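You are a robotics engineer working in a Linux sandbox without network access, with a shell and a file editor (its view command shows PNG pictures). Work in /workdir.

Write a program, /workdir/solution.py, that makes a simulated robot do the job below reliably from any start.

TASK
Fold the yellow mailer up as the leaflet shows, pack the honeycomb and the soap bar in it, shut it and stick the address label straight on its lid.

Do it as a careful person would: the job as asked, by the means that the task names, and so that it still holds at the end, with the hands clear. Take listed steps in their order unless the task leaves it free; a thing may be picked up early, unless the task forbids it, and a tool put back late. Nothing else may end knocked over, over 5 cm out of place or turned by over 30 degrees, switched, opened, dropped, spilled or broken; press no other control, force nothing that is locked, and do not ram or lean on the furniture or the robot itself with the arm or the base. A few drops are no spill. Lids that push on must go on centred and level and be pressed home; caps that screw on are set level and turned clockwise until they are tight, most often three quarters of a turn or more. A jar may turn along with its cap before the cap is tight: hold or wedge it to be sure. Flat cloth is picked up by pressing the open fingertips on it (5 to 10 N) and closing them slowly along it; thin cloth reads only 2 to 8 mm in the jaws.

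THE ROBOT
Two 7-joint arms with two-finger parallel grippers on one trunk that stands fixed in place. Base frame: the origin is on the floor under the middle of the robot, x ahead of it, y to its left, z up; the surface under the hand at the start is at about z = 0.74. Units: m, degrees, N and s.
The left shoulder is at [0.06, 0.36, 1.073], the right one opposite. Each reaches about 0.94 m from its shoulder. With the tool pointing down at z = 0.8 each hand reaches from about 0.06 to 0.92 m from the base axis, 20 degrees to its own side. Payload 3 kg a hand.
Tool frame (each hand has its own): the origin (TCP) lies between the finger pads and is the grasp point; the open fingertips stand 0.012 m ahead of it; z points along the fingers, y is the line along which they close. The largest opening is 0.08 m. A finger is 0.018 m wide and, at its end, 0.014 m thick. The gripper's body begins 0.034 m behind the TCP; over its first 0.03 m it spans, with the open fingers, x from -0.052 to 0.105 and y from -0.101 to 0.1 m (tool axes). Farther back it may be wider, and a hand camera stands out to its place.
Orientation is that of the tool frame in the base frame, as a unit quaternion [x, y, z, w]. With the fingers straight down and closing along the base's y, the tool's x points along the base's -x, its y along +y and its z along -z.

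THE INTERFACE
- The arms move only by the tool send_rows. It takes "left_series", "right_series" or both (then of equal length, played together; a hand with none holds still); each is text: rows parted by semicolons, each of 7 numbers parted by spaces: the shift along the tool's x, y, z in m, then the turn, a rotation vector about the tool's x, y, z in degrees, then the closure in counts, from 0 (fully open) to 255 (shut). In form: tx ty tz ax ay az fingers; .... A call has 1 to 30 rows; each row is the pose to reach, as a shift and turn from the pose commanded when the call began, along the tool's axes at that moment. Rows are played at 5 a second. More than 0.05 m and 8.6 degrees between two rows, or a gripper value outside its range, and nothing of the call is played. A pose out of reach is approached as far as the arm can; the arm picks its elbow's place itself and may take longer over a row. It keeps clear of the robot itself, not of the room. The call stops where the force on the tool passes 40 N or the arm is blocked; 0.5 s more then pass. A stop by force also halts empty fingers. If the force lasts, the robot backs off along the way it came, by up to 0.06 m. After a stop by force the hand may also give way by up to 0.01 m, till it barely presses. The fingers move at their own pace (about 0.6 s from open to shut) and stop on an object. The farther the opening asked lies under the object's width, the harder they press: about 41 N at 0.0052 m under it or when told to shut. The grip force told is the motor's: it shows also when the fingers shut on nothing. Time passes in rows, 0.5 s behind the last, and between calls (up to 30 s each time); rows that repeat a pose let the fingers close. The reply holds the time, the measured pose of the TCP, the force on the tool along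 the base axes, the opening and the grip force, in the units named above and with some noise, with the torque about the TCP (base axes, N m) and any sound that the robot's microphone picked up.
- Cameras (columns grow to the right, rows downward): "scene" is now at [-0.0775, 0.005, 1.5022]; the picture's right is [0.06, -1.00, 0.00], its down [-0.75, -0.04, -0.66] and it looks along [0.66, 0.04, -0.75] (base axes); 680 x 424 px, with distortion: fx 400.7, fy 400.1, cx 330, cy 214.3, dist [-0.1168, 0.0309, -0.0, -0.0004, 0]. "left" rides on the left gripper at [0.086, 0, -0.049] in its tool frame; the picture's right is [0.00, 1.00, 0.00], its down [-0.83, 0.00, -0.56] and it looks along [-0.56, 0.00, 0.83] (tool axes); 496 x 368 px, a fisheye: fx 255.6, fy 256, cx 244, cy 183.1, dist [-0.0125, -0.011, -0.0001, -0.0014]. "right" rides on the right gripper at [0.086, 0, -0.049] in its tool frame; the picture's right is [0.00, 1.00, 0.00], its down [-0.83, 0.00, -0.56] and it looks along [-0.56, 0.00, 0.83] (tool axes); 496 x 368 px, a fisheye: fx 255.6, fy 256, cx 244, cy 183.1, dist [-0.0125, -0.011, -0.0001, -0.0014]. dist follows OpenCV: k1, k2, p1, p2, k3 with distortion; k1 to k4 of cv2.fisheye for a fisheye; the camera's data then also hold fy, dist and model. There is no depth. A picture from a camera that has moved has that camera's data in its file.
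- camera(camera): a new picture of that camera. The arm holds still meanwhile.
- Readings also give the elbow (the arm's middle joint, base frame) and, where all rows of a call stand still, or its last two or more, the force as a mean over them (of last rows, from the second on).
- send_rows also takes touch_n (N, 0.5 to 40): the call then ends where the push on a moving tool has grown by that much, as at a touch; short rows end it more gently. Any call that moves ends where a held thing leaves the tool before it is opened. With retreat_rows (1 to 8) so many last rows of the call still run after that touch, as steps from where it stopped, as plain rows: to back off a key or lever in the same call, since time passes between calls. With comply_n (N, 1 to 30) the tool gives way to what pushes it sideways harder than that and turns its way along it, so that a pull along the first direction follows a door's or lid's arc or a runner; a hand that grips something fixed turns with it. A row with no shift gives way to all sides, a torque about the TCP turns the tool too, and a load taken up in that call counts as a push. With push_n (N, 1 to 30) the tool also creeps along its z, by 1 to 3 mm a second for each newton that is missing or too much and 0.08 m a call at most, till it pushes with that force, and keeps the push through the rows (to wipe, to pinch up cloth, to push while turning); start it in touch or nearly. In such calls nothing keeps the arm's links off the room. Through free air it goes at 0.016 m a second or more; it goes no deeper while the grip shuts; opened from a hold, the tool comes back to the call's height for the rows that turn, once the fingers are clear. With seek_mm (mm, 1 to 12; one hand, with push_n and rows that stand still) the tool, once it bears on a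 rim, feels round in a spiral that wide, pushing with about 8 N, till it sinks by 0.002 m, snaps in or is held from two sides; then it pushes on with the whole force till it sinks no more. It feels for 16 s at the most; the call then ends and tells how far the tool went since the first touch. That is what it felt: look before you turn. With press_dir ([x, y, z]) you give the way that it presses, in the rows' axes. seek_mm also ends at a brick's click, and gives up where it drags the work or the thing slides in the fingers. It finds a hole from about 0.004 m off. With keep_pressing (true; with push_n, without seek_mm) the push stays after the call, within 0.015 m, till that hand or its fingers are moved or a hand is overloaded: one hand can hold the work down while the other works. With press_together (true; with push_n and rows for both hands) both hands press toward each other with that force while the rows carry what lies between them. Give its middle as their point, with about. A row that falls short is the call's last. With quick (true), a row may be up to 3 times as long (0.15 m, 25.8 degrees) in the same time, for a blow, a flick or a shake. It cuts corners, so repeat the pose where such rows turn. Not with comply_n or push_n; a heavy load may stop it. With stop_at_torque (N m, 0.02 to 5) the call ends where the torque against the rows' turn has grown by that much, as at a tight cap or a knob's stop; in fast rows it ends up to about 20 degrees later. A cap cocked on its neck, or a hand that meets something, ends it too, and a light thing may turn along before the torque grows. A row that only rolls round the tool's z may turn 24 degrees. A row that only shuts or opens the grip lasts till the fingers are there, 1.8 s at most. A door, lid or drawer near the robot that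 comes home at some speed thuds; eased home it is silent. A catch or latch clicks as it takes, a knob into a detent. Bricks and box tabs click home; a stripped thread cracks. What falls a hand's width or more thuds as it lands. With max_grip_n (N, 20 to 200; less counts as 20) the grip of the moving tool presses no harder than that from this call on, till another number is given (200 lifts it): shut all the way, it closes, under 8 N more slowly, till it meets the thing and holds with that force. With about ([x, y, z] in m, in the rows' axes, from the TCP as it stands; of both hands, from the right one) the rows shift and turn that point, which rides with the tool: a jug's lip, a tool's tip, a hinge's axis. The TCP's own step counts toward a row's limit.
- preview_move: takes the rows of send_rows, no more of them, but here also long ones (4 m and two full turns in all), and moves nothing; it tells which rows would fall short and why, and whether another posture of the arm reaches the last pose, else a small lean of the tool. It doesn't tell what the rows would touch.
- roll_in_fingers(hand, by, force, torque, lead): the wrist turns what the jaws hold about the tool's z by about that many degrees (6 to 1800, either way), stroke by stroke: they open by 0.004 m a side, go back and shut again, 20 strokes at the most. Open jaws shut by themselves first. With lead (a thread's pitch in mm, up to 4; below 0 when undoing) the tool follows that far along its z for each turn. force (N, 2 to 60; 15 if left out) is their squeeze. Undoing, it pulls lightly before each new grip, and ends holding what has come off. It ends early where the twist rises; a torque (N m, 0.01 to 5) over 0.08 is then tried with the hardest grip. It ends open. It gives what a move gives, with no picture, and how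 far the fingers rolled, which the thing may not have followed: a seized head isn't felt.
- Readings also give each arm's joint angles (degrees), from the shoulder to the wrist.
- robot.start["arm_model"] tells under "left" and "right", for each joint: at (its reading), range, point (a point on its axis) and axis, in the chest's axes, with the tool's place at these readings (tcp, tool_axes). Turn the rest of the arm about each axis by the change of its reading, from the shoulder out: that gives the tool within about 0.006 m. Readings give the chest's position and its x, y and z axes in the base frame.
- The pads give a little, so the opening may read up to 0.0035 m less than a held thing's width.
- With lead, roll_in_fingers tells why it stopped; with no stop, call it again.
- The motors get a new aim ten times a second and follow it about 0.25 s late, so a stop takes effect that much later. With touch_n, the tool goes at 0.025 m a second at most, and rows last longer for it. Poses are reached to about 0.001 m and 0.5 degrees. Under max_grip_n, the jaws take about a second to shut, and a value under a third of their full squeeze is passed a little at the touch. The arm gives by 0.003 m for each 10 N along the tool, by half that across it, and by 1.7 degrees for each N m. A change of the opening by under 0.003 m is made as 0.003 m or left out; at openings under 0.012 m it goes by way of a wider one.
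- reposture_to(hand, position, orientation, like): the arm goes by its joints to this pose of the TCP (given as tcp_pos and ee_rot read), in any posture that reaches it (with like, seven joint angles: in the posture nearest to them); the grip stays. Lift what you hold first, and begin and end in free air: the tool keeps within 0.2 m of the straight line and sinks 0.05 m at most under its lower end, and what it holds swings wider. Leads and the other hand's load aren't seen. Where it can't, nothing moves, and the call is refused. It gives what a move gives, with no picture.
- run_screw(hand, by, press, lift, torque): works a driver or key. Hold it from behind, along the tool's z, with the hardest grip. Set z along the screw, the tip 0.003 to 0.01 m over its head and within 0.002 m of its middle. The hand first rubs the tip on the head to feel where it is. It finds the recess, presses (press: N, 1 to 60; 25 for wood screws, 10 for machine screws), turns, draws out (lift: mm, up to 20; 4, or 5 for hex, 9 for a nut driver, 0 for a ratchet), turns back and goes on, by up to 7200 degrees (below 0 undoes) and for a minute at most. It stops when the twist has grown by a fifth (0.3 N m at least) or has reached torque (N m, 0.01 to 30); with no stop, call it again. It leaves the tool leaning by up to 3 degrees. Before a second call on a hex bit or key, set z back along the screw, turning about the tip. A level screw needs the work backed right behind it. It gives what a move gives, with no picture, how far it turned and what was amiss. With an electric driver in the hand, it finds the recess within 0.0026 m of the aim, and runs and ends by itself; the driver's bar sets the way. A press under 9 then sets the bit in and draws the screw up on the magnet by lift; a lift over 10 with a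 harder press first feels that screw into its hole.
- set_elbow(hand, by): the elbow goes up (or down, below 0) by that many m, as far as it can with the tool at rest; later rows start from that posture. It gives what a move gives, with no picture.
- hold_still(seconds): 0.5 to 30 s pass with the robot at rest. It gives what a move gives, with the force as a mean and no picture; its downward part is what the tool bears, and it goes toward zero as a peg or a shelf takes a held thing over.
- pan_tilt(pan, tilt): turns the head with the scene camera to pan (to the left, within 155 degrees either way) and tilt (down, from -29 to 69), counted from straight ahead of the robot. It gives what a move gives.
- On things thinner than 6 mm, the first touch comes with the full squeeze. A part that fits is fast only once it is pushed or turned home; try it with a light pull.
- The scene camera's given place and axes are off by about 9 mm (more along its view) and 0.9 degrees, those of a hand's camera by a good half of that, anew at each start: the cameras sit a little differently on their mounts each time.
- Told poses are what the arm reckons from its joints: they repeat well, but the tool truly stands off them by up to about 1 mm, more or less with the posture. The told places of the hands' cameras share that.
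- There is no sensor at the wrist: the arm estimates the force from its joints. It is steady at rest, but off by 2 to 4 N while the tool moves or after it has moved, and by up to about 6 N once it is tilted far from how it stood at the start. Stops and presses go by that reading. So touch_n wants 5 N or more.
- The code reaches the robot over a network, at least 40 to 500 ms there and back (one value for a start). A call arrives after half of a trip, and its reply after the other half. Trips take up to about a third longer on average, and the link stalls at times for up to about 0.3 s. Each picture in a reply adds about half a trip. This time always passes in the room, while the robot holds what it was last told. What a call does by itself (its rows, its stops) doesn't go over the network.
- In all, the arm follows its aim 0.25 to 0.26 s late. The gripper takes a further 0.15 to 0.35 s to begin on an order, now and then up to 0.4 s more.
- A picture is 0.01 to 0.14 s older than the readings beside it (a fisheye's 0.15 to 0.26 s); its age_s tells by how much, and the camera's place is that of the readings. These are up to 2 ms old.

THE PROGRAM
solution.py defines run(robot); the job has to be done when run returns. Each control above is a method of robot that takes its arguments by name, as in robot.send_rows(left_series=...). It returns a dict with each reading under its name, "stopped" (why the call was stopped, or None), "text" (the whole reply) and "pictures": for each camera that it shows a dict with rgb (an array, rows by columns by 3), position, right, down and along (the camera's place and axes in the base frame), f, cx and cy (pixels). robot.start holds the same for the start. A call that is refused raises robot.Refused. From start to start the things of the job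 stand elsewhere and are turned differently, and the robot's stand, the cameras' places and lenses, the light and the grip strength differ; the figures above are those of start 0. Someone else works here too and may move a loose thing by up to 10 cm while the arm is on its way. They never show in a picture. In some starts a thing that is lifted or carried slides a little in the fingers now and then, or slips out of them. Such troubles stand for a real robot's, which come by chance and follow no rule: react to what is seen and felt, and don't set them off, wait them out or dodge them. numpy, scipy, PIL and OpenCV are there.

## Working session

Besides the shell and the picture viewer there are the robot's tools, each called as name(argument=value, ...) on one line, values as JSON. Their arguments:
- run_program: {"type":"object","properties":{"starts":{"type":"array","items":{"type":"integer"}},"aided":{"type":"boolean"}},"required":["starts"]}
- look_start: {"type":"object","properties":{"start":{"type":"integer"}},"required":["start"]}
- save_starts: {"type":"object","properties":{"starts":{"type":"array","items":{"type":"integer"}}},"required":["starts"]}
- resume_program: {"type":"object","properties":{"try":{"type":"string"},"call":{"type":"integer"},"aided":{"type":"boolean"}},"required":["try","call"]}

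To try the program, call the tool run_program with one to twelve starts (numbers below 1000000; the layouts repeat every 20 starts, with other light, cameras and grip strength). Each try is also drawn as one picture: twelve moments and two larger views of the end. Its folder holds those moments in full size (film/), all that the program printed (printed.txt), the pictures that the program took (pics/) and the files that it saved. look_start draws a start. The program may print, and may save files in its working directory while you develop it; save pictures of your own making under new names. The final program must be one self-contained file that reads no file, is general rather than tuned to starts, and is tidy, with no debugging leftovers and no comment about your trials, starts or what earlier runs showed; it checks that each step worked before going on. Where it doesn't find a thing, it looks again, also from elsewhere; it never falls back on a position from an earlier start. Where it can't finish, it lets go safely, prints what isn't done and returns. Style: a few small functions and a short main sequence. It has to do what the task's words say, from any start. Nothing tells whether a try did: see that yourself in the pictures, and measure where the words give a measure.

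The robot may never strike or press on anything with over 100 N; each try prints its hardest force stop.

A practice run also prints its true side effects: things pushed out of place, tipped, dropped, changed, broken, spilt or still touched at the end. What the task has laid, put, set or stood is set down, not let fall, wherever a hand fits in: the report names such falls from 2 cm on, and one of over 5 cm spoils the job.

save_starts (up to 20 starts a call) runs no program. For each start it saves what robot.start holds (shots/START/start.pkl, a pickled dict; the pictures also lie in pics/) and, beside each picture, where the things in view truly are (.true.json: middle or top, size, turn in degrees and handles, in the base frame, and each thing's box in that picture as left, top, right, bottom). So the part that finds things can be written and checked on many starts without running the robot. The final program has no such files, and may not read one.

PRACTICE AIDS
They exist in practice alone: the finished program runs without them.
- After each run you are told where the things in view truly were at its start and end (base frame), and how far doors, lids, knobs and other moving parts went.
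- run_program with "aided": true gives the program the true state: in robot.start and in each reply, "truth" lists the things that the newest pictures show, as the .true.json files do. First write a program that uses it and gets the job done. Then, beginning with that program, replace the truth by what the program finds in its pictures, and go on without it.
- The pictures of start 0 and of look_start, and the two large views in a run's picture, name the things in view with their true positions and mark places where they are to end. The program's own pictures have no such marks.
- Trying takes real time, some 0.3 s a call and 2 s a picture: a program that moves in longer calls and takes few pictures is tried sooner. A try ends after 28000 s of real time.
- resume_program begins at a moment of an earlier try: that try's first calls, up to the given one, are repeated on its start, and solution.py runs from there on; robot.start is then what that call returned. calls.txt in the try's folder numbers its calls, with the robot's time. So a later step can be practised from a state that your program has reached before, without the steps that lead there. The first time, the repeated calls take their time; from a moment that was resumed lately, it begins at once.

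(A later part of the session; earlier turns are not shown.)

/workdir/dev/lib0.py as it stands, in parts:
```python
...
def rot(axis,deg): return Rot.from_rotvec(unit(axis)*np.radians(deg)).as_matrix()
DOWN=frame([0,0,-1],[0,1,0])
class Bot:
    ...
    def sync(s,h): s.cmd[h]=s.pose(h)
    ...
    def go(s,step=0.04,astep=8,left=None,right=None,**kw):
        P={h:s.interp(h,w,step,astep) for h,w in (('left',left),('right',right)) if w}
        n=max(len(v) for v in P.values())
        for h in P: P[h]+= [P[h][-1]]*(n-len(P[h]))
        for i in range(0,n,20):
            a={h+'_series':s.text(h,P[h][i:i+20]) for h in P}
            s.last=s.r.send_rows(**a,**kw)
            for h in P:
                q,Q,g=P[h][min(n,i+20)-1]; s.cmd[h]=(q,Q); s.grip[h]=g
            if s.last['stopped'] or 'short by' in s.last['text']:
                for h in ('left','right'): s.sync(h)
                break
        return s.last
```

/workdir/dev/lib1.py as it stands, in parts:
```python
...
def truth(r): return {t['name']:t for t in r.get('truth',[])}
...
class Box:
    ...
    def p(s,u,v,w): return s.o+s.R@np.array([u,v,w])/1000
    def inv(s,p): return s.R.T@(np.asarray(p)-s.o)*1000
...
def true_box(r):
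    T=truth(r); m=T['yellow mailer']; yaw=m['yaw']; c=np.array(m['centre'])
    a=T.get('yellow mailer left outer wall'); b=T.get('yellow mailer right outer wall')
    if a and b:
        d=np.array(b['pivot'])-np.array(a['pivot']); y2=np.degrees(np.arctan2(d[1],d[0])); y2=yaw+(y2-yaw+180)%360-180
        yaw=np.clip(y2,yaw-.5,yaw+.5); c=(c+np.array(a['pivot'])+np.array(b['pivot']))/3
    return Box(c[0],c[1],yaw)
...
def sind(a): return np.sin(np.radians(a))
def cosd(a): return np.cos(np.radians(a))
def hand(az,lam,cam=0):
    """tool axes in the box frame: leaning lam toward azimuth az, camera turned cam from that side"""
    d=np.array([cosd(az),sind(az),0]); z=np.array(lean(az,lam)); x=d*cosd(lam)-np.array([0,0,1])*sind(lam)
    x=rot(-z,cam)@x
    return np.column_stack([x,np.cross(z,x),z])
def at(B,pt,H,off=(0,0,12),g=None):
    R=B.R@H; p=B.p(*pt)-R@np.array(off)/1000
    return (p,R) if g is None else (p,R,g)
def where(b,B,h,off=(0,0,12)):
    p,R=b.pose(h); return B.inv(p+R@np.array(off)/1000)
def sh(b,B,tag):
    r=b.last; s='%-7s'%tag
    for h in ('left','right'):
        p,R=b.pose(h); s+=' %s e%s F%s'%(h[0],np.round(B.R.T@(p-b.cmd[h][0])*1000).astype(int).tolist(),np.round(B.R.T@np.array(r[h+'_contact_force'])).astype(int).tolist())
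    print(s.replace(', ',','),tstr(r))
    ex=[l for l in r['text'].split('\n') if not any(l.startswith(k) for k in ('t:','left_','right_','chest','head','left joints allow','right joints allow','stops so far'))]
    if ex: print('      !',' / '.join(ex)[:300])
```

```bash
cd /workdir; ls dev runs; cat dev/e2.py; echo; cut -c1-220 runs/007*/printed.txt | head -40
```

```text
dev:
e1.py
e2.py
e3.py
e4.py
e5.py
e6.py
lib0.py
lib1.py
vis0.py

runs:
002_start0
003_start0
004_start0
005_start0
006_start0
007_start0
008_start18
009_start18
010_start8
011_start0
012_start8
def run(robot):
    b=Bot(robot)
    b.go(left=[([0.45,0.45,1.0],DOWN)],right=[([0.45,-0.4,1.0],DOWN)])
    r=robot.camera(camera='scene'); B=true_box(r); print(B.o,B.yaw)
    zl=lean(180,25); yl=(0,1,0)
    U=25
    b.go(left=[B.tip((U,40,100),z=zl,y=yl,g=255),B.tip((U,40,15),z=zl,y=yl)])
    yr=(0,-1,0); zr=lean(0,25)
    b.go(right=[B.tip((U+100,-150,150),z=zr,y=yr,g=255),B.tip((U,-145,15),z=zr,y=yr)])
    b.go(step=0.002,right=[B.tip((U,-145,-5),z=zr,y=yr)],touch_n=5); show(b,B,'table',['right'])
    W=B.inv(b.pose('right')[0]+b.pose('right')[1][:,2]*TIP)[2]+0.0
    b.go(step=0.003,left=[B.tip((U,40,1),z=zl,y=yl)]); show(b,B,'hold')
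    for v in (-141,-139,-138,-137,-136,-135,-134):
        b.go(right=[B.tip((U,v,W),z=zr,y=yr)]); show(b,B,'v%d'%v)
    v0=-134
    for a in (2,4,8,12,16,20,30,45):
        v=v0+62*(1-np.cos(np.radians(a))); w=W+62*np.sin(np.radians(a))
        b.go(step=0.002,right=[B.tip((U,v,w),z=zr,y=yr)]); show(b,B,'a%d'%a)
    robot.camera(camera='right')
    b.go(step=0.005,right=[B.tip((U,-150,40),z=zr,y=yr)]); show(b,B,'back',['right'])
    b.last=robot.camera(camera='scene'); print(tstr(b.last))

[0.5147 0.03   0.74  ] -97.44532484714685
table    t14 r[25.4, -145.8, 4.2] F[2.9, -0.1, 0.2]   | [0.515, 0.03, 0.741] y-97 t0
      ! stopped in row 8 (right hand): the force on the tool changed by as much as was asked; the commanded pose now lies on the row's line, as far along as the tool got
hold     t15 l[24.9, 39.9, 7.2] F[-2.4, -6.6, 17.4] r[24.9, -145.3, 4.2] F[3.0, -0.2, 0.1]   | [0.515, 0.03, 0.741] y-97 t0
v-141    t16 l[25.0, 39.9, 7.2] F[-2.4, -7.0, 17.7] r[24.2, -141.3, 4.4] F[3.1, -1.0, -0.5]   | [0.515, 0.03, 0.741] y-97 t0
v-139    t17 l[25.0, 40.0, 7.2] F[-2.0, -5.7, 16.2] r[24.8, -139.0, 4.2] F[5.1, -3.8, 6.4]   | [0.515, 0.03, 0.741] y-97 t0
v-138    t18 l[25.0, 40.0, 7.2] F[-2.3, -6.6, 17.3] r[24.8, -138.2, 4.4] F[2.6, -0.9, -0.3]   | [0.515, 0.03, 0.741] y-97 t0
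v-137    t19 l[24.9, 40.3, 7.2] F[-1.8, -5.5, 17.1] r[24.3, -137.3, 4.6] F[3.3, -2.3, 0.2]   | [0.515, 0.03, 0.741] y-98 t0
v-136    t20 l[25.0, 41.0, 7.1] F[-1.3, -4.3, 15.9] r[23.8, -136.5, 4.5] F[2.7, -3.9, 0.0]   | [0.516, 0.03, 0.741] y-98 t0
v-135    t21 l[25.0, 41.4, 7.1] F[-0.2, -2.8, 13.9] r[24.1, -135.7, 4.4] F[2.4, -4.7, -0.1]   | [0.517, 0.03, 0.741] y-98 t0
v-134    t21 l[24.9, 41.5, 7.2] F[-0.3, -2.6, 13.4] r[24.3, -135.4, 4.4] F[2.4, -5.4, 0.3]   | [0.517, 0.03, 0.741] y-97 t0
a2       t22 l[24.8, 41.7, 7.2] F[-0.1, -1.8, 13.4] r[23.9, -135.1, 6.3] F[1.7, -3.8, 0.5]  F=2 | [0.517, 0.03, 0.741] y-98 t0
a4       t24 l[24.8, 41.8, 7.2] F[-0.1, -1.4, 13.0] r[24.3, -135.0, 8.3] F[1.8, -5.7, -0.6]  F=4 | [0.517, 0.03, 0.741] y-97 t0
a8       t25 l[24.8, 42.0, 7.2] F[-0.0, -1.3, 13.1] r[24.2, -134.1, 11.9] F[2.3, -4.5, -1.8]  F=7 | [0.517, 0.03, 0.742] y-97 t0
a12      t26 l[24.8, 42.0, 7.4] F[0.0, -1.1, 13.6] r[24.3, -133.8, 15.7] F[2.7, -5.2, -1.5]  F=8 B=1 | [0.518, 0.03, 0.742] y-97 t1
a16      t27 l[24.8, 42.4, 7.8] F[-0.0, -0.7, 14.1] r[24.2, -132.8, 20.6] F[3.4, -5.1, -2.1]  F=10 B=2 | [0.518, 0.03, 0.743] y-97 t2
a20      t28 l[24.8, 42.5, 8.1] F[0.4, -0.3, 15.1] r[24.3, -132.1, 24.7] F[2.1, -5.0, -1.6]  F=11 B=2 | [0.518, 0.03, 0.744] y-97 t2
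a30      t30 l[24.9, 42.8, 8.6] F[0.4, -0.1, 15.3] r[24.6, -129.0, 34.1] F[2.6, -8.7, 0.1]  F=17 B=4 Lo=1 Ro=1 | [0.518, 0.03, 0.745] y-97 t3
a45      t33 l[24.9, 43.3, 7.2] F[0.8, 1.4, 11.7] r[24.3, -117.5, 47.7] F[2.9, -4.8, 0.9]  F=42 Lo=1 Ro=1 | [0.519, 0.03, 0.742] y-97 t0
back     t35 r[24.6, -150.2, 40.0] F[1.5, -0.5, 0.4]  F=16 Lo=1 Ro=1 | [0.519, 0.03, 0.741] y-97 t0
F=16 Lo=1 Ro=1 | [0.519, 0.03, 0.741] y-97 t0
```

```bash
cd /workdir; cat > dev/e6.py <<'E'
def Fang(b):
    T=truth(b.last); return T['yellow mailer front wall']['now']
def run(robot):
    b=Bot(robot)
    b.go(left=[([0.45,0.45,1.0],DOWN)],right=[([0.45,-0.4,1.0],DOWN)])
    r=robot.camera(camera='scene'); B=true_box(r); print(B.o,B.yaw)
    HL=hand(90,35,180); low=(-9,0,12); U=25
    b.go(left=[at(B,(25,0,150),HL,low,255),at(B,(25,0,12),HL,low)])
    G={'x':(hand(-90,0),(-9,0,12)),'y25':(hand(180,25),(9,14,12)),'y10':(hand(180,10),(9,14,12)),'y0':(hand(180,0),(0,14,12)),'ridge':(hand(225,0),(-9,14,12)),'x15':(hand(180,15,90),(-9,-14,12))}
    for k,(HR,E) in G.items():
        B=true_box(b.last)
        b.go(right=[at(B,(U,-134,60),HR,E,255),at(B,(U,-134,6),HR,E)])
        b.go(step=0.001,right=[at(B,(U,-134,-5),HR,E)],touch_n=5)
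        W=where(b,B,'right',E)[2]
        b.go(step=0.004,left=[at(B,(25,0,-2),HL,low)],right=[at(B,(U,-134,W+3),HR,E),at(B,(U,-127,W+3),HR,E),at(B,(U,-127,W+.5),HR,E)])
        s='%s W%.1f hold %.0f |'%(k,W,b.last['left_contact_force'][2])
        def rec():
            f=B.R.T@np.array(b.last['right_contact_force']); p=where(b,B,'right',E)
            return ' [v%.1f w%.1f N%.0f F%.1f]'%(p[1]+123.5,p[2]-W,-f[1],Fang(b))+(' STOP' if b.last['stopped'] else '')
        for D in (0,2,4):
            b.go(step=0.002,right=[at(B,(U,-123.5+D,W+.5),HR,E)]); s+=rec()
        for a in (2,5,10,15,22):
            b.go(step=0.002,right=[at(B,(U,-61.5-62*cosd(a)+4+a/11,W+.5+62*sind(a)),HR,E)]); s+=rec()
        print(s,'slid',np.round(B.inv(true_box(b.last).o)[:2],0))
        b.go(step=0.006,right=[at(B,(U,-134,20),HR,E)])
        b.go(step=0.006,left=[at(B,(25,0,10),HL,low)])
    sh(b,B,'end')
E
cat dev/lib0.py dev/lib1.py dev/e6.py > solution.py
```

```text
(no output)
```

run_program(starts=[8], aided=true)

```text
start 8: the program ran to its end; ended at 115 s after 81 calls; force stops 0; side effects: none; picture: runs/013_start8/film.png
truly, at the start (base frame, m): yellow mailer middle [0.436, 0.03, 0.741], turned 4.0 degrees; honeycomb middle [0.359, 0.374, 0.75], turned 87.0 degrees; yellow mailer inside top [0.435, 0.034, 0.743], turned 4.0 degrees; soap bar middle [0.613, 0.251, 0.749], turned -25.0 degrees; address label middle [0.349, -0.254, 0.815], turned -120.0 degrees; yellow mailer front wall middle [0.442, -0.062, 0.741], turned to 0.0 degrees (shut 90.0, open 0.0); yellow mailer right front ear middle [0.554, -0.054, 0.741], turned to -0.0 degrees (shut 90.0, open 0.0); yellow mailer right outer wall middle [0.555, 0.038, 0.741], turned to 0.0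 degrees (shut 90.0, open 0.0); yellow mailer tuck flap middle [0.418, 0.302, 0.741], turned to -0.0 degrees (shut 90.0, open 0.0); yellow mailer right lid wing middle [0.524, 0.222, 0.741], turned to 0.0 degrees (shut 90.0, open 0.0); yellow mailer left front ear middle [0.329, -0.068, 0.741], turned to -0.0 degrees (shut 90.0, open 0.0); yellow mailer right wall top middle [0.59, 0.04, 0.741], turned to 0.0 degrees (shut 90.0, open 0.0); yellow mailer lid middle [0.424, 0.214, 0.741], turned to -0.0 degrees (shut 90.0, open 0.0); yellow mailer right inner wall middle [0.625, 0.042, 0.741], turned to 0.0 degrees (shut 90.0, open 0.0); label feeder middle [0.378, -0.271, 0.777], turned -120.0 degrees; yellow mailer left outer wall middle [0.316, 0.023, 0.741], turned to -0.0 degrees (shut 90.0, open 0.0)
truly, at the end (base frame, m): yellow mailer middle [0.435, 0.035, 0.742], turned 3.0 degrees; honeycomb middle [0.359, 0.378, 0.75], turned 90.0 degrees; yellow mailer inside top [0.435, 0.039, 0.743], turned 3.0 degrees; soap bar middle [0.613, 0.251, 0.749], turned -25.0 degrees; address label middle [0.349, -0.254, 0.815], turned -120.0 degrees; yellow mailer front wall middle [0.441, -0.057, 0.746], turned to 8.6 degrees (shut 90.0, open 0.0); yellow mailer right outer wall middle [0.555, 0.043, 0.742], turned to 0.0 degrees (shut 90.0, open 0.0); yellow mailer back wall middle [0.429, 0.128, 0.742], turned to -0.0 degrees (shut 90.0, open 0.0); yellow mailer right front ear middle [0.553, -0.049, 0.746], turned to 0.0 degrees (shut 90.0, open 0.0); yellow mailer right back ear middle [0.542, 0.134, 0.742], turned to 0.0 degrees (shut 90.0, open 0.0); yellow mailer right wall top middle [0.59, 0.045, 0.742], turned to -0.0 degrees (shut 90.0, open 0.0); yellow mailer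 left front ear middle [0.328, -0.063, 0.746], turned to 0.0 degrees (shut 90.0, open 0.0); yellow mailer left outer wall middle [0.315, 0.028, 0.742], turned to 0.0 degrees (shut 90.0, open 0.0); yellow mailer right inner wall middle [0.624, 0.047, 0.742], turned to -0.0 degrees (shut 90.0, open 0.0); yellow mailer left back ear middle [0.317, 0.12, 0.742], turned to 0.0 degrees (shut 90.0, open 0.0); label feeder middle [0.378, -0.271, 0.777], turned -120.0 degrees
truly, parts that move: yellow mailer front wall turns from 90 (shut) to 0 (open) degrees: 0 at the start, 0 to 27.8 on the way, 8.6 at the end; yellow mailer right front ear turns from 90 (shut) to 0 (open) degrees: -0 at the start, -0 to -0 on the way, 0 at the end; yellow mailer right outer wall turns from 90 (shut) to 0 (open) degrees: 0 at the start, 0 to 0 on the way, 0 at the end; yellow mailer tuck flap turns from 90 (shut) to 0 (open) degrees: -0 at the start, -0 to -0 on the way, -0 at the end; yellow mailer right lid wing turns from 90 (shut) to 0 (open) degrees: 0 at the start, 0 to 0 on the way, 0 at the end; yellow mailer left front ear turns from 90 (shut) to 0 (open) degrees: -0 at the start, -0 to -0 on the way, 0 at the end; yellow mailer right wall top turns from 90 (shut) to 0 (open) degrees: 0 at the start, 0 to 0 on the way, -0 at the end; yellow mailer lid turns from 90 (shut) to 0 (open) degrees: -0 at the start, -0 to -0 on the way, 0 at the end
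[0.436 0.03  0.74 ] 4.0
x W-0.4 hold 15 | [v-1.1 w0.9 N5 F0.0] [v-0.7 w0.8 N8 F-0.0] [v0.2 w0.6 N10 F-0.0] [v0.6 w2.2 N10 F1.3] [v0.7 w5.0 N10 F4.0] [v5.5 w11.0 N1 F0.7] [v6.7 w16.4 N-0 F0.7] [v10.5 w24.1 N0 F0.7] slid [0. 2.]
y25 W-0.6 hold 15 | [v-0.8 w1.1 N1 F0.7] [v-0.0 w0.3 N5 F0.3] [v1.5 w-0.2 N6 F0.1] [v1.5 w1.8 N7 F1.8] [v1.6 w4.8 N6 F4.4] [v2.8 w10.3 N6 F9.5] [v4.6 w14.6 N7 F13.6] [v6.8 w22.0 N7 F20.7] slid [0. 2.]
y10 W6.2 hold 15 | [v-5.7 w1.8 N17 F4.0] [v-3.8 w1.8 N19 F4.0] [v-2.2 w2.1 N20 F4.0] [v-2.1 w2.5 N20 F4.0] [v-2.5 w3.7 N19 F4.0] [v-2.0 w7.6 N20 F4.0] [v-1.4 w12.9 N21 F4.0] [v1.0 w18.9 N24 F4.0] slid [2. 2.]
y0 W3.8 hold 11 | [v-5.9 w-2.7 N17 F4.0] [v-4.8 w-2.6 N18 F4.0] [v-3.2 w-2.6 N19 F4.0] [v-3.5 w-1.9 N20 F4.0] [v-3.6 w0.1 N21 F4.0] [v-3.7 w4.0 N22 F4.0] [v-1.8 w10.3 N24 F4.0] [v-0.3 w16.4 N27 F4.0] slid [1. 1.]
ridge W-0.4 hold 13 | [v-0.4 w0.3 N3 F3.5] [v-0.1 w0.4 N6 F3.6] [v1.1 w0.4 N8 F3.6] [v1.4 w2.1 N9 F5.2] [v2.4 w4.7 N7 F7.8] [v3.1 w10.6 N7 F13.4] [v4.3 w15.2 N8 F17.7] [v7.0 w22.6 N8 F24.9] slid [0. 1.]
x15 W6.7 hold 15 | [v-1.1 w0.3 N1 F6.9] [v-0.9 w0.4 N5 F7.0] [v-0.3 w0.0 N8 F6.7] [v0.2 w2.0 N8 F8.5] [v1.2 w4.8 N7 F11.2] [v2.2 w9.9 N6 F16.0] [v3.8 w15.2 N7 F20.9] [v6.8 w22.6 N6 F27.8] slid [0. 1.]
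end     l e[0,0,0] F[0,-1,1] r e[0,-1,0] F[0,0,0] F=9 | [0.435, 0.035, 0.742] y3 t0
```

```bash
cd /workdir
cat > dev/e5.py <<'E'
def tilt(E,lam=0): return rot((1,0,0),90-E)@hand(0,lam)
def run(robot):
    b=Bot(robot)
    b.go(left=[([0.45,0.45,1.0],DOWN)],right=[([0.45,-0.4,1.0],DOWN)])
    r=robot.camera(camera='scene'); B=true_box(r); print(B.o,B.yaw)
    HL=hand(180,22); low=(9,0,12); HR=hand(0,22); E=(9,-14,12); U=35
    b.go(left=[at(B,(-35,0,150),HL,low,255),at(B,(-35,0,12),HL,low)],right=[at(B,(U,-132,150),HR,E,255),at(B,(U,-132,6),HR,E)]); sh(b,B,'above')
    b.go(step=0.001,right=[at(B,(U,-132,-5),HR,E)],touch_n=5)
    W=where(b,B,'right',E)[2]; print('table',W); W+=0.5
    b.go(step=0.003,left=[at(B,(-35,0,-2.5),HL,low)],right=[at(B,(U,-132,W+2),HR,E),at(B,(U,-127,W+2),HR,E),at(B,(U,-127,W),HR,E)]); sh(b,B,'hold')
    b.go(step=0.002,right=[at(B,(U,-123.5+5,W),HR,E)]); sh(b,B,'push')
    def pt(a): return (U,-61.5-62*cosd(a)+5+3*sind(2*a),W+60*sind(a)-max(0,a-50)/4)
    a0=0
    for a in (20,45,60,75,90):
        b.go(step=0.003,right=[at(B,pt(x),HR,E) for x in range(a0+5,a+1,5)]); sh(b,B,'a%d'%a); a0=a
    b.go(step=0.005,right=[at(B,(U,-128,48),HR,E)]); sh(b,B,'back')
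    b.last=robot.hold_still(seconds=10); sh(b,B,'wait')
    b.go(right=[at(B,(U,-128,100),HR,E)],left=[at(B,(-35,0,100),HL,low),at(B,(-200,0,200),HL,low)]); sh(b,B,'up')
    b.last=robot.camera(camera='scene')
    def gp(a,s=45,g=None,E=None): return at(B,(30,-61.5-s*cosd(a),1.5+s*sind(a)),tilt(E or a),(0,0,0),g)
    for top in (90,105,120,135):
        B=true_box(b.last); a=max(55,truth(b.last)['yellow mailer front wall']['now'])
        b.go(right=[gp(a,100,100),gp(a)])
        b.go(right=[gp(a,g=255)]*3,max_grip_n=30)
        b.go(astep=4,right=[gp(x) for x in np.linspace(a,top,12)]); sh(b,B,'to%d'%top)
        b.go(right=[gp(top,g=0)]*3+[gp(top-10,100)]); sh(b,B,'rel')
        b.last=robot.hold_still(seconds=10); sh(b,B,'wait')
    b.last=robot.hold_still(seconds=30); sh(b,B,'wait')
E
cat dev/lib0.py dev/lib1.py dev/e5.py > solution.py
```

```text
(no output)
```

run_program(starts=[0], aided=true)

```text
start 0: the program ran to its end; ended at 163 s after 39 calls; force stops 1, the hardest at 45 N; side effects: hp box is still touched; picture: runs/014_start0/film.png
truly, at the start (base frame, m): yellow mailer middle [0.515, 0.03, 0.741], turned -97.0 degrees; honeycomb middle [0.651, 0.3, 0.75], turned 115.0 degrees; yellow mailer inside top [0.519, 0.029, 0.743], turned -97.0 degrees; soap bar middle [0.652, 0.439, 0.749], turned 99.0 degrees; address label middle [0.5, -0.268, 0.815], turned -104.0 degrees; yellow mailer left inner wall middle [0.539, 0.218, 0.741], turned to 0.0 degrees (shut 90.0, open 0.0); yellow mailer left wall top middle [0.535, 0.184, 0.741], turned to 0.0 degrees (shut 90.0, open 0.0); yellow mailer left outer wall middle [0.53, 0.149, 0.741], turned to 0.0 degrees (shut 90.0, open 0.0); yellow mailer right front ear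 middle [0.409, -0.069, 0.741], turned to -0.0 degrees (shut 90.0, open 0.0); yellow mailer left front ear middle [0.438, 0.153, 0.741], turned to -0.0 degrees (shut 90.0, open 0.0); yellow mailer right outer wall middle [0.499, -0.089, 0.741], turned to 0.0 degrees (shut 90.0, open 0.0); yellow mailer front wall middle [0.423, 0.042, 0.741], turned to 0.0 degrees (shut 90.0, open 0.0); yellow mailer left back ear middle [0.62, 0.13, 0.741], turned to 0.0 degrees (shut 90.0, open 0.0); yellow mailer right wall top middle [0.494, -0.124, 0.741], turned to 0.0 degrees (shut 90.0, open 0.0); yellow mailer right inner wall middle [0.49, -0.158, 0.741], turned to 0.0 degrees (shut 90.0, open 0.0); yellow mailer right back ear middle [0.591, -0.093, 0.741], turned to 0.0 degrees (shut 90.0, open 0.0)
truly, at the end (base frame, m): yellow mailer middle [0.534, 0.032, 0.741], turned -95.0 degrees; honeycomb middle [0.651, 0.3, 0.75], turned 115.0 degrees; yellow mailer inside top [0.538, 0.032, 0.743], turned -95.0 degrees; soap bar middle [0.652, 0.439, 0.749], turned 99.0 degrees; address label middle [0.5, -0.268, 0.815], turned -104.0 degrees; yellow mailer front wall middle [0.442, 0.04, 0.745], turned to 6.1 degrees (shut 90.0, open 0.0); yellow mailer right front ear middle [0.434, -0.072, 0.745], turned to 0.0 degrees (shut 90.0, open 0.0); yellow mailer right outer wall middle [0.524, -0.087, 0.742], turned to 0.1 degrees (shut 90.0, open 0.0); yellow mailer right wall top middle [0.521, -0.122, 0.742], turned to -0.0 degrees (shut 90.0, open 0.0); yellow mailer back wall middle [0.627, 0.025, 0.741], turned to 0.0 degrees (shut 90.0, open 0.0); yellow mailer left front ear middle [0.452, 0.152, 0.745], turned to -0.0 degrees (shut 90.0, open 0.0); yellow mailer right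 back ear middle [0.616, -0.087, 0.742], turned to 0.0 degrees (shut 90.0, open 0.0); yellow mailer left outer wall middle [0.544, 0.152, 0.742], turned to 0.1 degrees (shut 90.0, open 0.0); yellow mailer right inner wall middle [0.519, -0.156, 0.742], turned to -0.0 degrees (shut 90.0, open 0.0); yellow mailer left wall top middle [0.547, 0.187, 0.742], turned to 0.0 degrees (shut 90.0, open 0.0); yellow mailer left back ear middle [0.635, 0.137, 0.742], turned to 0.2 degrees (shut 90.0, open 0.0)
truly, parts that move: yellow mailer left inner wall turns from 90 (shut) to 0 (open) degrees: 0 at the start, 0 to 0 on the way, -0 at the end; yellow mailer left wall top turns from 90 (shut) to 0 (open) degrees: 0 at the start, 0 to 0 on the way, 0 at the end; yellow mailer left outer wall turns from 90 (shut) to 0 (open) degrees: 0 at the start, 0 to 0.1 on the way, 0.1 at the end; yellow mailer right front ear turns from 90 (shut) to 0 (open) degrees: -0 at the start, -0 to -0 on the way, 0 at the end; yellow mailer left front ear turns from 90 (shut) to 0 (open) degrees: -0 at the start, -0 to -0 on the way, -0 at the end; yellow mailer right outer wall turns from 90 (shut) to 0 (open) degrees: 0 at the start, 0 to 0.1 on the way, 0.1 at the end; yellow mailer front wall turns from 90 (shut) to 0 (open) degrees: 0 at the start, 0 to 17.1 on the way, 6.1 at the end; yellow mailer left back ear turns from 90 (shut) to 0 (open) degrees: 0 at the start, 0 to 0.2 on the way, 0.2 at the end
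[0.5147 0.03   0.74  ] -97.44532484714685
above   l e[0,1,-1] F[-1,-1,0] r e[-1,0,0] F[2,-1,-1]  | [0.515, 0.03, 0.741] y-97 t0
table 0.17749565551272717
hold    l e[1,1,6] F[1,-6,16] r e[1,0,0] F[3,-1,0]  | [0.515, 0.03, 0.741] y-97 t0
push    l e[0,2,6] F[0,-1,13] r e[1,-2,0] F[4,-7,0]  | [0.518, 0.031, 0.741] y-97 t0
a20     l e[0,3,6] F[0,2,14] r e[1,-2,-2] F[4,-5,-2] F=17 | [0.519, 0.031, 0.741] y-96 t0
a45     l e[-1,3,6] F[-1,2,14] r e[0,0,0] F[3,0,0] F=7 | [0.521, 0.031, 0.741] y-95 t0
a60     l e[-1,3,6] F[-1,2,13] r e[0,-1,0] F[1,0,1] F=7 | [0.521, 0.031, 0.741] y-95 t0
a75     l e[-1,3,6] F[-1,2,14] r e[1,0,0] F[1,-1,1] F=7 | [0.521, 0.031, 0.741] y-95 t0
a90     l e[-1,3,6] F[-1,1,15] r e[0,-1,0] F[2,-1,2] F=7 | [0.521, 0.031, 0.741] y-95 t0
back    l e[-1,3,6] F[-1,2,14] r e[0,0,0] F[2,2,0] F=7 | [0.521, 0.031, 0.741] y-95 t0
wait    l e[-1,3,6] F[-1,1,14] r e[0,0,0] F[2,2,0] F=7 | [0.521, 0.031, 0.741] y-95 t0
up      l e[-1,-1,0] F[1,-1,1] r e[0,0,0] F[1,-1,-1] F=7 | [0.521, 0.031, 0.742] y-95 t0
to90    l e[0,0,0] F[0,-1,-1] r e[0,0,0] F[2,1,1] F=6 | [0.522, 0.031, 0.742] y-95 t0
rel     l e[0,0,0] F[0,-3,-1] r e[1,0,0] F[3,-1,1] F=6 | [0.522, 0.031, 0.742] y-95 t0
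wait    l e[0,0,0] F[0,-3,-2] r e[0,0,0] F[3,-1,1] F=6 | [0.522, 0.031, 0.742] y-95 t0
to105   l e[0,0,0] F[0,-2,0] r e[0,0,0] F[2,-1,0] F=6 | [0.524, 0.031, 0.742] y-95 t0
rel     l e[0,0,0] F[-1,-2,-1] r e[0,-1,-1] F[1,-1,1] F=6 | [0.524, 0.031, 0.742] y-95 t0
wait    l e[0,0,0] F[-1,-1,0] r e[0,0,0] F[1,0,1] F=6 | [0.524, 0.031, 0.742] y-95 t0
to120   l e[0,0,0] F[1,-1,2] r e[0,0,1] F[2,1,2] F=6 | [0.526, 0.031, 0.742] y-95 t0
rel     l e[0,0,0] F[1,-2,1] r e[0,0,0] F[1,0,2] F=6 | [0.526, 0.031, 0.742] y-95 t0
wait    l e[0,0,0] F[1,-2,1] r e[0,0,0] F[1,0,1] F=6 | [0.526, 0.031, 0.742] y-95 t0
to135   l e[0,0,1] F[1,0,2] r e[-1,1,7] F[5,-8,21] F=6 | [0.53, 0.031, 0.742] y-95 t0
rel     l e[0,0,0] F[-1,-1,0] r e[0,0,0] F[2,-2,11] F=6 | [0.535, 0.032, 0.741] y-95 t0
      ! stopped in row 1 (right hand): the force on the tool passed its limit at 45 N (the readings are from after the stop); the commanded pose is now the measured one
wait    l e[0,0,0] F[0,-1,0] r e[0,1,-1] F[1,1,6] F=6 | [0.534, 0.032, 0.741] y-95 t0
wait    l e[0,0,0] F[0,-1,0] r e[0,0,-1] F[1,1,6] F=6 | [0.534, 0.032, 0.741] y-95 t0
```

```bash
cd /workdir; cat > dev/e5.py <<'E'
def tilt(E,lam=0): return rot((1,0,0),90-E)@hand(0,lam)
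def Fang(b): return truth(b.last)['yellow mailer front wall']['now']
def run(robot):
    b=Bot(robot)
    b.go(left=[([0.45,0.45,1.0],DOWN)],right=[([0.45,-0.4,1.0],DOWN)])
    r=robot.camera(camera='scene'); B=true_box(r)
    HL=hand(90,35,180); low=(-9,0,12); HR=hand(0,22); E=(9,-14,12); U=28; hu=-18
    b.go(left=[at(B,(hu,0,150),HL,low,0),at(B,(hu,0,12),HL,low)],right=[at(B,(U,-132,150),HR,E,255),at(B,(U,-132,6),HR,E)]); sh(b,B,'above')
    b.go(step=0.001,right=[at(B,(U,-132,-5),HR,E)],touch_n=5)
    W=where(b,B,'right',E)[2]; print('table',W); W+=0.5
    b.go(step=0.003,left=[at(B,(hu,0,-3.5),HL,low)],right=[at(B,(U,-132,W+2),HR,E),at(B,(U,-127,W+2),HR,E),at(B,(U,-127,W),HR,E)]); sh(b,B,'hold')
    b.go(step=0.002,right=[at(B,(U,-123.5+5,W),HR,E)]); sh(b,B,'push')
    def pt(a): return (U,-61.5-57*cosd(a)+a/12,W+58.5*sind(a))
    a0=0
    for a in (20,45,60,75):
        b.go(step=0.006,right=[at(B,pt(x),HR,E) for x in range(a0+5,a+1,5)]); sh(b,B,'a%d'%a); a0=a
    b.go(step=0.005,right=[at(B,(U,-128,60),HR,E)]); sh(b,B,'back')
    b.last=robot.hold_still(seconds=10); sh(b,B,'wait')
    b.go(right=[at(B,(U,-128,100),HR,E)],left=[at(B,(hu,0,100),HL,low),at(B,(-250,0,200),HL,low)]); sh(b,B,'up')
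    b.last=robot.camera(camera='scene')
    if Fang(b)<30: return
    def gp(a,s=47,g=None,E=None): return at(B,(30,-61.5-s*cosd(a),1.5+s*sind(a)),tilt(E or a),(0,0,0),g)
    for top in (90,105,120,133):
        B=true_box(b.last); a=max(56,Fang(b))
        b.go(right=[gp(a,100,60),gp(a)])
        b.go(right=[gp(a,g=255)]*3,max_grip_n=30)
        b.go(astep=4,right=[gp(x) for x in np.linspace(a,top,12)]); sh(b,B,'to%d'%top)
        b.go(right=[gp(top,g=0)]*3+[gp(top-10,100)]); sh(b,B,'rel')
        b.last=robot.hold_still(seconds=10); sh(b,B,'wait')
    b.last=robot.hold_still(seconds=30); sh(b,B,'wait')
E
cat dev/lib0.py dev/lib1.py dev/e5.py > solution.py
```

```text
(no output)
```

run_program(starts=[0], aided=true)

```text
start 0: the program ran to its end; ended at 163 s after 38 calls; force stops 0; side effects: none; picture: runs/015_start0/film.png
truly, at the start (base frame, m): yellow mailer middle [0.515, 0.03, 0.741], turned -97.0 degrees; honeycomb middle [0.651, 0.3, 0.75], turned 115.0 degrees; yellow mailer inside top [0.519, 0.029, 0.743], turned -97.0 degrees; soap bar middle [0.652, 0.439, 0.749], turned 99.0 degrees; address label middle [0.5, -0.268, 0.815], turned -104.0 degrees; yellow mailer left inner wall middle [0.539, 0.218, 0.741], turned to 0.0 degrees (shut 90.0, open 0.0); yellow mailer left wall top middle [0.535, 0.184, 0.741], turned to 0.0 degrees (shut 90.0, open 0.0); yellow mailer left outer wall middle [0.53, 0.149, 0.741], turned to 0.0 degrees (shut 90.0, open 0.0); yellow mailer right front ear middle [0.409, -0.069, 0.741], turned to -0.0 degrees (shut 90.0, open 0.0); yellow mailer left front ear middle [0.438, 0.153, 0.741], turned to -0.0 degrees (shut 90.0, open 0.0); yellow mailer right outer wall middle [0.499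, -0.089, 0.741], turned to 0.0 degrees (shut 90.0, open 0.0); yellow mailer front wall middle [0.423, 0.042, 0.741], turned to 0.0 degrees (shut 90.0, open 0.0); yellow mailer left back ear middle [0.62, 0.13, 0.741], turned to 0.0 degrees (shut 90.0, open 0.0); yellow mailer right wall top middle [0.494, -0.124, 0.741], turned to 0.0 degrees (shut 90.0, open 0.0); yellow mailer right inner wall middle [0.49, -0.158, 0.741], turned to 0.0 degrees (shut 90.0, open 0.0); yellow mailer right back ear middle [0.591, -0.093, 0.741], turned to 0.0 degrees (shut 90.0, open 0.0)
truly, at the end (base frame, m): yellow mailer middle [0.609, 0.018, 0.741], turned -95.0 degrees; honeycomb middle [0.651, 0.3, 0.75], turned 115.0 degrees; yellow mailer inside top [0.613, 0.017, 0.743], turned -95.0 degrees; soap bar middle [0.652, 0.439, 0.749], turned 99.0 degrees; address label middle [0.5, -0.268, 0.815], turned -104.0 degrees; yellow mailer front wall middle [0.537, 0.023, 0.771], turned to 70.6 degrees (shut 90.0, open 0.0); yellow mailer right front ear middle [0.528, -0.089, 0.77], turned to 0.0 degrees (shut 90.0, open 0.0); yellow mailer right outer wall middle [0.599, -0.102, 0.742], turned to 0.1 degrees (shut 90.0, open 0.0); yellow mailer back wall middle [0.702, 0.01, 0.741], turned to -0.0 degrees (shut 90.0, open 0.0); yellow mailer right wall top middle [0.596, -0.137, 0.742], turned to -0.0 degrees (shut 90.0, open 0.0); yellow mailer left front ear middle [0.546, 0.135, 0.77], turned to -0.0 degrees (shut 90.0, open 0.0); yellow mailer right back ear middle [0.691, -0.102, 0.742], turned to 0.3 degrees (shut 90.0, open 0.0); yellow mailer left outer wall middle [0.618, 0.137, 0.742], turned to 0.1 degrees (shut 90.0, open 0.0); yellow mailer right inner wall middle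 [0.594, -0.171, 0.742], turned to -0.0 degrees (shut 90.0, open 0.0); yellow mailer left back ear middle [0.709, 0.122, 0.742], turned to 0.1 degrees (shut 90.0, open 0.0); yellow mailer left wall top middle [0.621, 0.172, 0.742], turned to -0.0 degrees (shut 90.0, open 0.0)
truly, parts that move: yellow mailer left inner wall turns from 90 (shut) to 0 (open) degrees: 0 at the start, 0 to 0 on the way, -0 at the end; yellow mailer left wall top turns from 90 (shut) to 0 (open) degrees: 0 at the start, 0 to 0 on the way, -0 at the end; yellow mailer left outer wall turns from 90 (shut) to 0 (open) degrees: 0 at the start, 0 to 0.2 on the way, 0.1 at the end; yellow mailer right front ear turns from 90 (shut) to 0 (open) degrees: -0 at the start, -0 to -0 on the way, 0 at the end; yellow mailer left front ear turns from 90 (shut) to 0 (open) degrees: -0 at the start, -0 to -0 on the way, -0 at the end; yellow mailer right outer wall turns from 90 (shut) to 0 (open) degrees: 0 at the start, 0 to 0.3 on the way, 0.1 at the end; yellow mailer front wall turns from 90 (shut) to 0 (open) degrees: 0 at the start, 0 to 129.5 on the way, 70.6 at the end; yellow mailer left back ear turns from 90 (shut) to 0 (open) degrees: 0 at the start, 0 to 0.1 on the way, 0.1 at the end
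above   l e[0,1,0] F[2,-1,0] r e[0,-1,0] F[1,-1,0]  | [0.515, 0.03, 0.741] y-97 t0
table 0.36193297537501223
hold    l e[0,1,7] F[-4,-7,21] r e[0,0,0] F[1,-1,1]  | [0.515, 0.03, 0.741] y-97 t0
push    l e[1,3,7] F[-1,-2,16] r e[0,-2,0] F[3,-8,2]  | [0.517, 0.029, 0.741] y-97 t0
a20     l e[1,4,7] F[0,1,14] r e[1,-2,-1] F[4,-7,0] F=18 | [0.519, 0.029, 0.741] y-97 t0
a45     l e[1,4,7] F[0,1,15] r e[0,-2,1] F[4,-7,3] F=43 | [0.52, 0.029, 0.741] y-97 t0
a60     l e[1,4,7] F[0,1,14] r e[0,-2,2] F[5,-8,8] F=59 | [0.52, 0.029, 0.741] y-97 t0
a75     l e[0,0,0] F[0,1,14] r e[0,0,0] F[3,-4,4] F=71 | [0.52, 0.029, 0.741] y-97 t0
      ! right hand out of reach, approached as far as the arm can: row 3 (row 3: the arm would meet the other arm; short by 0.005 m and 0.0 degrees)
back    l e[0,0,0] F[0,1,15] r e[0,2,-1] F[1,-1,0] F=34 | [0.52, 0.029, 0.741] y-97 t0
wait    l e[0,0,0] F[0,1,15] r e[0,2,-2] F[1,-1,0] F=34 | [0.52, 0.029, 0.741] y-97 t0
up      l e[0,-3,-7] F[2,0,-1] r e[1,2,-2] F[3,0,0] F=34 | [0.519, 0.029, 0.741] y-97 t0
to90    l e[0,-2,-6] F[0,-2,1] r e[0,5,5] F[6,1,18] F=86 | [0.529, 0.028, 0.742] y-97 t0
rel     l e[0,-2,-7] F[0,-3,1] r e[1,2,-2] F[3,-1,0] F=43 | [0.553, 0.025, 0.742] y-96 t0
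wait    l e[0,-2,-6] F[0,-3,1] r e[1,2,-2] F[2,-1,1] F=43 | [0.553, 0.025, 0.742] y-96 t0
to105   l e[0,-2,-6] F[3,-1,2] r e[0,4,2] F[4,1,6] F=104 | [0.558, 0.023, 0.741] y-97 t0
rel     l e[0,-2,-6] F[1,0,0] r e[1,2,-2] F[2,0,0] F=54 | [0.583, 0.021, 0.742] y-95 t0
wait    l e[0,-2,-6] F[1,0,1] r e[1,2,-2] F[2,0,1] F=54 | [0.583, 0.021, 0.742] y-95 t0
to120   l e[0,-2,-6] F[0,-1,0] r e[1,2,-1] F[3,-1,0] F=119 | [0.587, 0.019, 0.742] y-95 t0
rel     l e[0,-2,-6] F[0,-2,0] r e[2,2,-1] F[2,1,0] F=62 | [0.589, 0.018, 0.742] y-95 t0
wait    l e[0,-2,-6] F[0,-1,0] r e[2,2,-1] F[2,1,0] F=62 | [0.589, 0.018, 0.742] y-95 t0
to133   l e[0,-2,-6] F[1,0,1] r e[0,3,3] F[4,-4,10] F=130 B=1 | [0.595, 0.018, 0.743] y-95 t1
rel     l e[0,-2,-6] F[0,0,1] r e[2,2,-2] F[3,0,-1] F=71 | [0.609, 0.018, 0.741] y-95 t0
wait    l e[0,-2,-6] F[-1,0,1] r e[2,2,-2] F[3,0,0] F=71 | [0.609, 0.018, 0.741] y-95 t0
wait    l e[0,-2,-6] F[-1,0,1] r e[2,2,-2] F[3,0,0] F=71 | [0.609, 0.018, 0.741] y-95 t0
```

```bash
cd /workdir
python3 - <<'E'
s=open('/workdir/dev/lib0.py').read()
s=s.replace("""            if s.last['stopped'] or 'short by' in s.last['text']:
                for h in ('left','right'): s.sync(h)
                break
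""","""            if s.last['stopped']:
                for h in ('left','right'): s.sync(h)
                break
            if 'short by' in s.last['text']:
                for h in ('left','right'):
                    if h+' hand out of reach' in s.last['text']: s.sync(h)
                break
""")
open('/workdir/dev/lib0.py','w').write(s)
s=open('/workdir/dev/lib1.py').read()
s+='''
def tilt(E,lam=0): return rot((1,0,0),90-E)@hand(0,lam)
def ang(b,n): return truth(b.last)['yellow mailer '+n]['now']
'''
open('/workdir/dev/lib1.py','w').write(s)
E
cat > dev/e7.py <<'E'
def run(robot):
    b=Bot(robot)
    b.last=robot.camera(camera='scene'); B=true_box(b.last); s=47
    def gp(be,E,g=None,s=47,dr=0): return at(B,(30,61.5-(123-dr)*cosd(be)-s*cosd(E),1.5+(123-dr)*sind(be)+s*sind(E)),tilt(E),(0,0,0),g)
    b.go(right=[gp(0,71,60,100),gp(0,71)])
    b.go(right=[gp(0,71,255)]*3,max_grip_n=40)
    B=Box(0.45,0.05,-90)
    b.go(step=0.02,right=[gp(0,71)]); sh(b,B,'moved')
    HL=hand(180,22); low=(9,0,12)
    b.go(left=[at(B,(-40,190,150),HL,low,255),at(B,(-40,190,12),HL,low)])
    b.go(step=0.004,left=[at(B,(-40,190,-3),HL,low)]); sh(b,B,'hold')
    b0=0
    for be in (20,40,60,80,100):
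        b.go(step=0.01,right=[gp(x,71+x*.25,dr=2) for x in range(b0+5,be+1,5)]); sh(b,B,'b%d'%be); b0=be
    b.go(right=[gp(100,96,dr=4)])
    b.go(left=[at(B,(-40,190,30),HL,low),at(B,(-280,190,60),HL,low),at(B,(-280,100,200),HL,low)]); sh(b,B,'free')
    for be in (115,130,145,155):
        b.go(step=0.01,right=[gp(x,96+(x-100)*.3,dr=3) for x in range(b0+5,be+1,5)]); sh(b,B,'b%d'%be); b0=be
        if b.last['stopped']: break
    b.go(step=0.01,right=[gp(x,96+(x-100)*.3,dr=1) for x in range(b0-5,84,-5)]); sh(b,B,'back')
    b.last=robot.camera(camera='scene')
    b.go(step=0.01,right=[gp(x,55+x*.43) for x in range(80,-1,-5)]); sh(b,B,'down')
    b.go(right=[gp(0,55,0)]*3+[gp(0,55,s=110)]); sh(b,B,'rel')
    b.last=robot.camera(camera='scene'); sh(b,B,'end')
E
cat dev/lib0.py dev/lib1.py dev/e7.py > solution.py
```

```text
(no output)
```

resume_program(try="015_start0", call=37, aided=true)

```text
start 0: the program crashed; ended at 186 s after 24 calls; force stops 0; side effects: none; picture: runs/016_start0/film.png
truly, at the start (base frame, m): yellow mailer middle [0.515, 0.03, 0.741], turned -97.0 degrees; honeycomb middle [0.651, 0.3, 0.75], turned 115.0 degrees; yellow mailer inside top [0.519, 0.029, 0.743], turned -97.0 degrees; soap bar middle [0.652, 0.439, 0.749], turned 99.0 degrees; address label middle [0.5, -0.268, 0.815], turned -104.0 degrees; yellow mailer left inner wall middle [0.539, 0.218, 0.741], turned to 0.0 degrees (shut 90.0, open 0.0); yellow mailer left wall top middle [0.535, 0.184, 0.741], turned to 0.0 degrees (shut 90.0, open 0.0); yellow mailer left outer wall middle [0.53, 0.149, 0.741], turned to 0.0 degrees (shut 90.0, open 0.0); yellow mailer right front ear middle [0.409, -0.069, 0.741], turned to -0.0 degrees (shut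 90.0, open 0.0); yellow mailer left front ear middle [0.438, 0.153, 0.741], turned to -0.0 degrees (shut 90.0, open 0.0); yellow mailer right outer wall middle [0.499, -0.089, 0.741], turned to 0.0 degrees (shut 90.0, open 0.0); yellow mailer front wall middle [0.423, 0.042, 0.741], turned to 0.0 degrees (shut 90.0, open 0.0); yellow mailer left back ear middle [0.62, 0.13, 0.741], turned to 0.0 degrees (shut 90.0, open 0.0); yellow mailer right wall top middle [0.494, -0.124, 0.741], turned to 0.0 degrees (shut 90.0, open 0.0); yellow mailer right inner wall middle [0.49, -0.158, 0.741], turned to 0.0 degrees (shut 90.0, open 0.0); yellow mailer right back ear middle [0.591, -0.093, 0.741], turned to 0.0 degrees (shut 90.0, open 0.0)
truly, at the end (base frame, m): yellow mailer middle [0.417, 0.05, 0.771], turned -91.0 degrees; honeycomb middle [0.651, 0.3, 0.75], turned 115.0 degrees; yellow mailer inside top [0.422, 0.05, 0.771], turned -91.0 degrees; soap bar middle [0.652, 0.439, 0.749], turned 99.0 degrees; yellow mailer front wall middle [0.359, 0.051, 0.831], turned to 53.0 degrees (shut 90.0, open 0.0); yellow mailer right front ear middle [0.357, -0.061, 0.83], turned to 0.0 degrees (shut 90.0, open 0.0); yellow mailer right outer wall middle [0.415, -0.07, 0.772], turned to 0.7 degrees (shut 90.0, open 0.0); yellow mailer left front ear middle [0.361, 0.164, 0.83], turned to -0.3 degrees (shut 90.0, open 0.0); yellow mailer right wall top middle [0.415, -0.105, 0.772], turned to -0.0 degrees (shut 90.0, open 0.0); yellow mailer left outer wall middle [0.42, 0.17, 0.771], turned to 0.4 degrees (shut 90.0, open 0.0); yellow mailer right inner wall middle [0.414, -0.139, 0.772], turned to -0.0 degrees (shut 90.0, open 0.0); yellow mailer back wall middle [0.503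, 0.049, 0.742], turned to 28.3 degrees (shut 90.0, open 0.0); yellow mailer right back ear middle [0.5, -0.064, 0.742], turned to 0.4 degrees (shut 90.0, open 0.0); yellow mailer left wall top middle [0.421, 0.205, 0.772], turned to 1.2 degrees (shut 90.0, open 0.0); yellow mailer left inner wall middle [0.422, 0.239, 0.773], turned to 1.3 degrees (shut 90.0, open 0.0); yellow mailer left back ear middle [0.504, 0.161, 0.742], turned to 0.2 degrees (shut 90.0, open 0.0)
truly, parts that move: yellow mailer left inner wall turns from 90 (shut) to 0 (open) degrees: 0 at the start, 0 to 3.3 on the way, 1.3 at the end; yellow mailer left wall top turns from 90 (shut) to 0 (open) degrees: 0 at the start, 0 to 3.8 on the way, 1.2 at the end; yellow mailer left outer wall turns from 90 (shut) to 0 (open) degrees: 0 at the start, 0 to 2.1 on the way, 0.4 at the end; yellow mailer right front ear turns from 90 (shut) to 0 (open) degrees: -0 at the start, -0 to -0 on the way, 0 at the end; yellow mailer left front ear turns from 90 (shut) to 0 (open) degrees: -0 at the start, -0.8 to -0 on the way, -0.3 at the end; yellow mailer right outer wall turns from 90 (shut) to 0 (open) degrees: 0 at the start, 0 to 1.3 on the way, 0.7 at the end; yellow mailer front wall turns from 90 (shut) to 0 (open) degrees: 0 at the start, 0 to 129.5 on the way, 53 at the end; yellow mailer left back ear turns from 90 (shut) to 0 (open) degrees: 0 at the start, 0 to 0.2 on the way, 0.2 at the end
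71 | [0.45, 0.05, 0.742] y-90 t0
b20     l e[0,0,6] F[-2,-5,18] r e[0,-2,0] F[3,-6,0] F=63 B=6 lid=9 | [0.454, 0.05, 0.767] y-90 t15
b40     l e[0,2,7] F[-1,2,14] r e[0,-5,1] F[5,-11,4] F=52 B=19 lid=13 | [0.464, 0.05, 0.788] y-90 t32
b60     l e[0,2,7] F[-1,2,14] r e[0,-2,1] F[6,-5,3] F=31 B=54 lid=3 | [0.481, 0.05, 0.796] y-90 t57
b80     l e[0,2,7] F[-1,2,15] r e[0,0,0] F[2,-3,2] F=20 B=70 lid=1 | [0.495, 0.05, 0.801] y-90 t71
      ! right hand out of reach, approached as far as the arm can: row 7 (row 7: the arm would meet the other arm; short by 0.009 m and 1.0 degrees)
b100    l e[0,2,7] F[-1,2,15] r e[0,0,0] F[2,-4,2] F=20 B=70 lid=1 | [0.495, 0.05, 0.801] y-90 t71
      ! right hand out of reach, approached as far as the arm can: row 1 (row 1: the arm would meet the other arm; short by 0.009 m and 1.0 degrees)
free    l e[1,0,0] F[0,0,1] r e[0,1,-1] F[1,0,0] F=43 B=38 | [0.519, 0.05, 0.813] y-90 t47
b115    l e[0,0,0] F[-1,1,1] r e[0,1,0] F[0,-2,1] F=55 B=38 | [0.608, 0.05, 0.806] y-90 t45
b130    l e[0,0,0] F[-1,-2,1] r e[1,1,0] F[2,-2,2] F=60 B=41 Lo=2 Lt=4 Li=3 | [0.633, 0.05, 0.79] y-90 t44
b145    l e[1,0,0] F[0,-1,2] r e[1,0,1] F[5,-6,4] F=76 B=34 Lo=1 Lt=1 Ro=1 | [0.66, 0.049, 0.777] y-90 t34
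b155    l e[1,0,0] F[0,-2,2] r e[1,-7,2] F[9,-23,14] F=100 B=28 lfe=-1 Lo=2 Lt=2 Ro=1 | [0.657, 0.049, 0.771] y-90 t29
back    l e[0,1,0] F[0,-1,4] r e[0,1,-1] F[2,-2,0] F=47 B=36 Lo=1 Lt=1 Li=1 Ro=1 | [0.546, 0.051, 0.818] y-90 t44
down    l e[0,1,0] F[1,-1,1] r e[-1,2,0] F[2,-1,10] F=54 B=29 Lo=1 Lt=1 Ro=1 | [0.453, 0.051, 0.742] y-90 t0
rel     l e[1,1,0] F[1,-1,2] r e[-1,1,-3] F[1,1,0] F=53 B=28 Lt=1 Li=1 Ro=1 | [0.417, 0.05, 0.771] y-91 t28
Traceback (most recent call last):
  File "solution.py", line 132, in run
    b.last=robot.camera(camera='scene'); sh(b,B,'end')
                                         ~~^^^^^^^^^^^
  File "solution.py", line 102, in sh
    p,R=b.pose(h); s+=' %s e%s F%s'%(h[0],np.round(B.R.T@(p-b.cmd[h][0])*1000).astype(int).tolist(),np.round(B.R.T@np.array(r[h+'_contact_force'])).astype(int).tolist())
        ~~~~~~^^^
  File "solution.py", line 19, in pose
    return np.array(s.last[h+'_tcp_pos']), Rot.from_quat(s.last[h+'_ee_rot']).as_matrix()
                    ~~~~~~^^^^^^^^^^^^^^
KeyError: 'left_tcp_pos'
```

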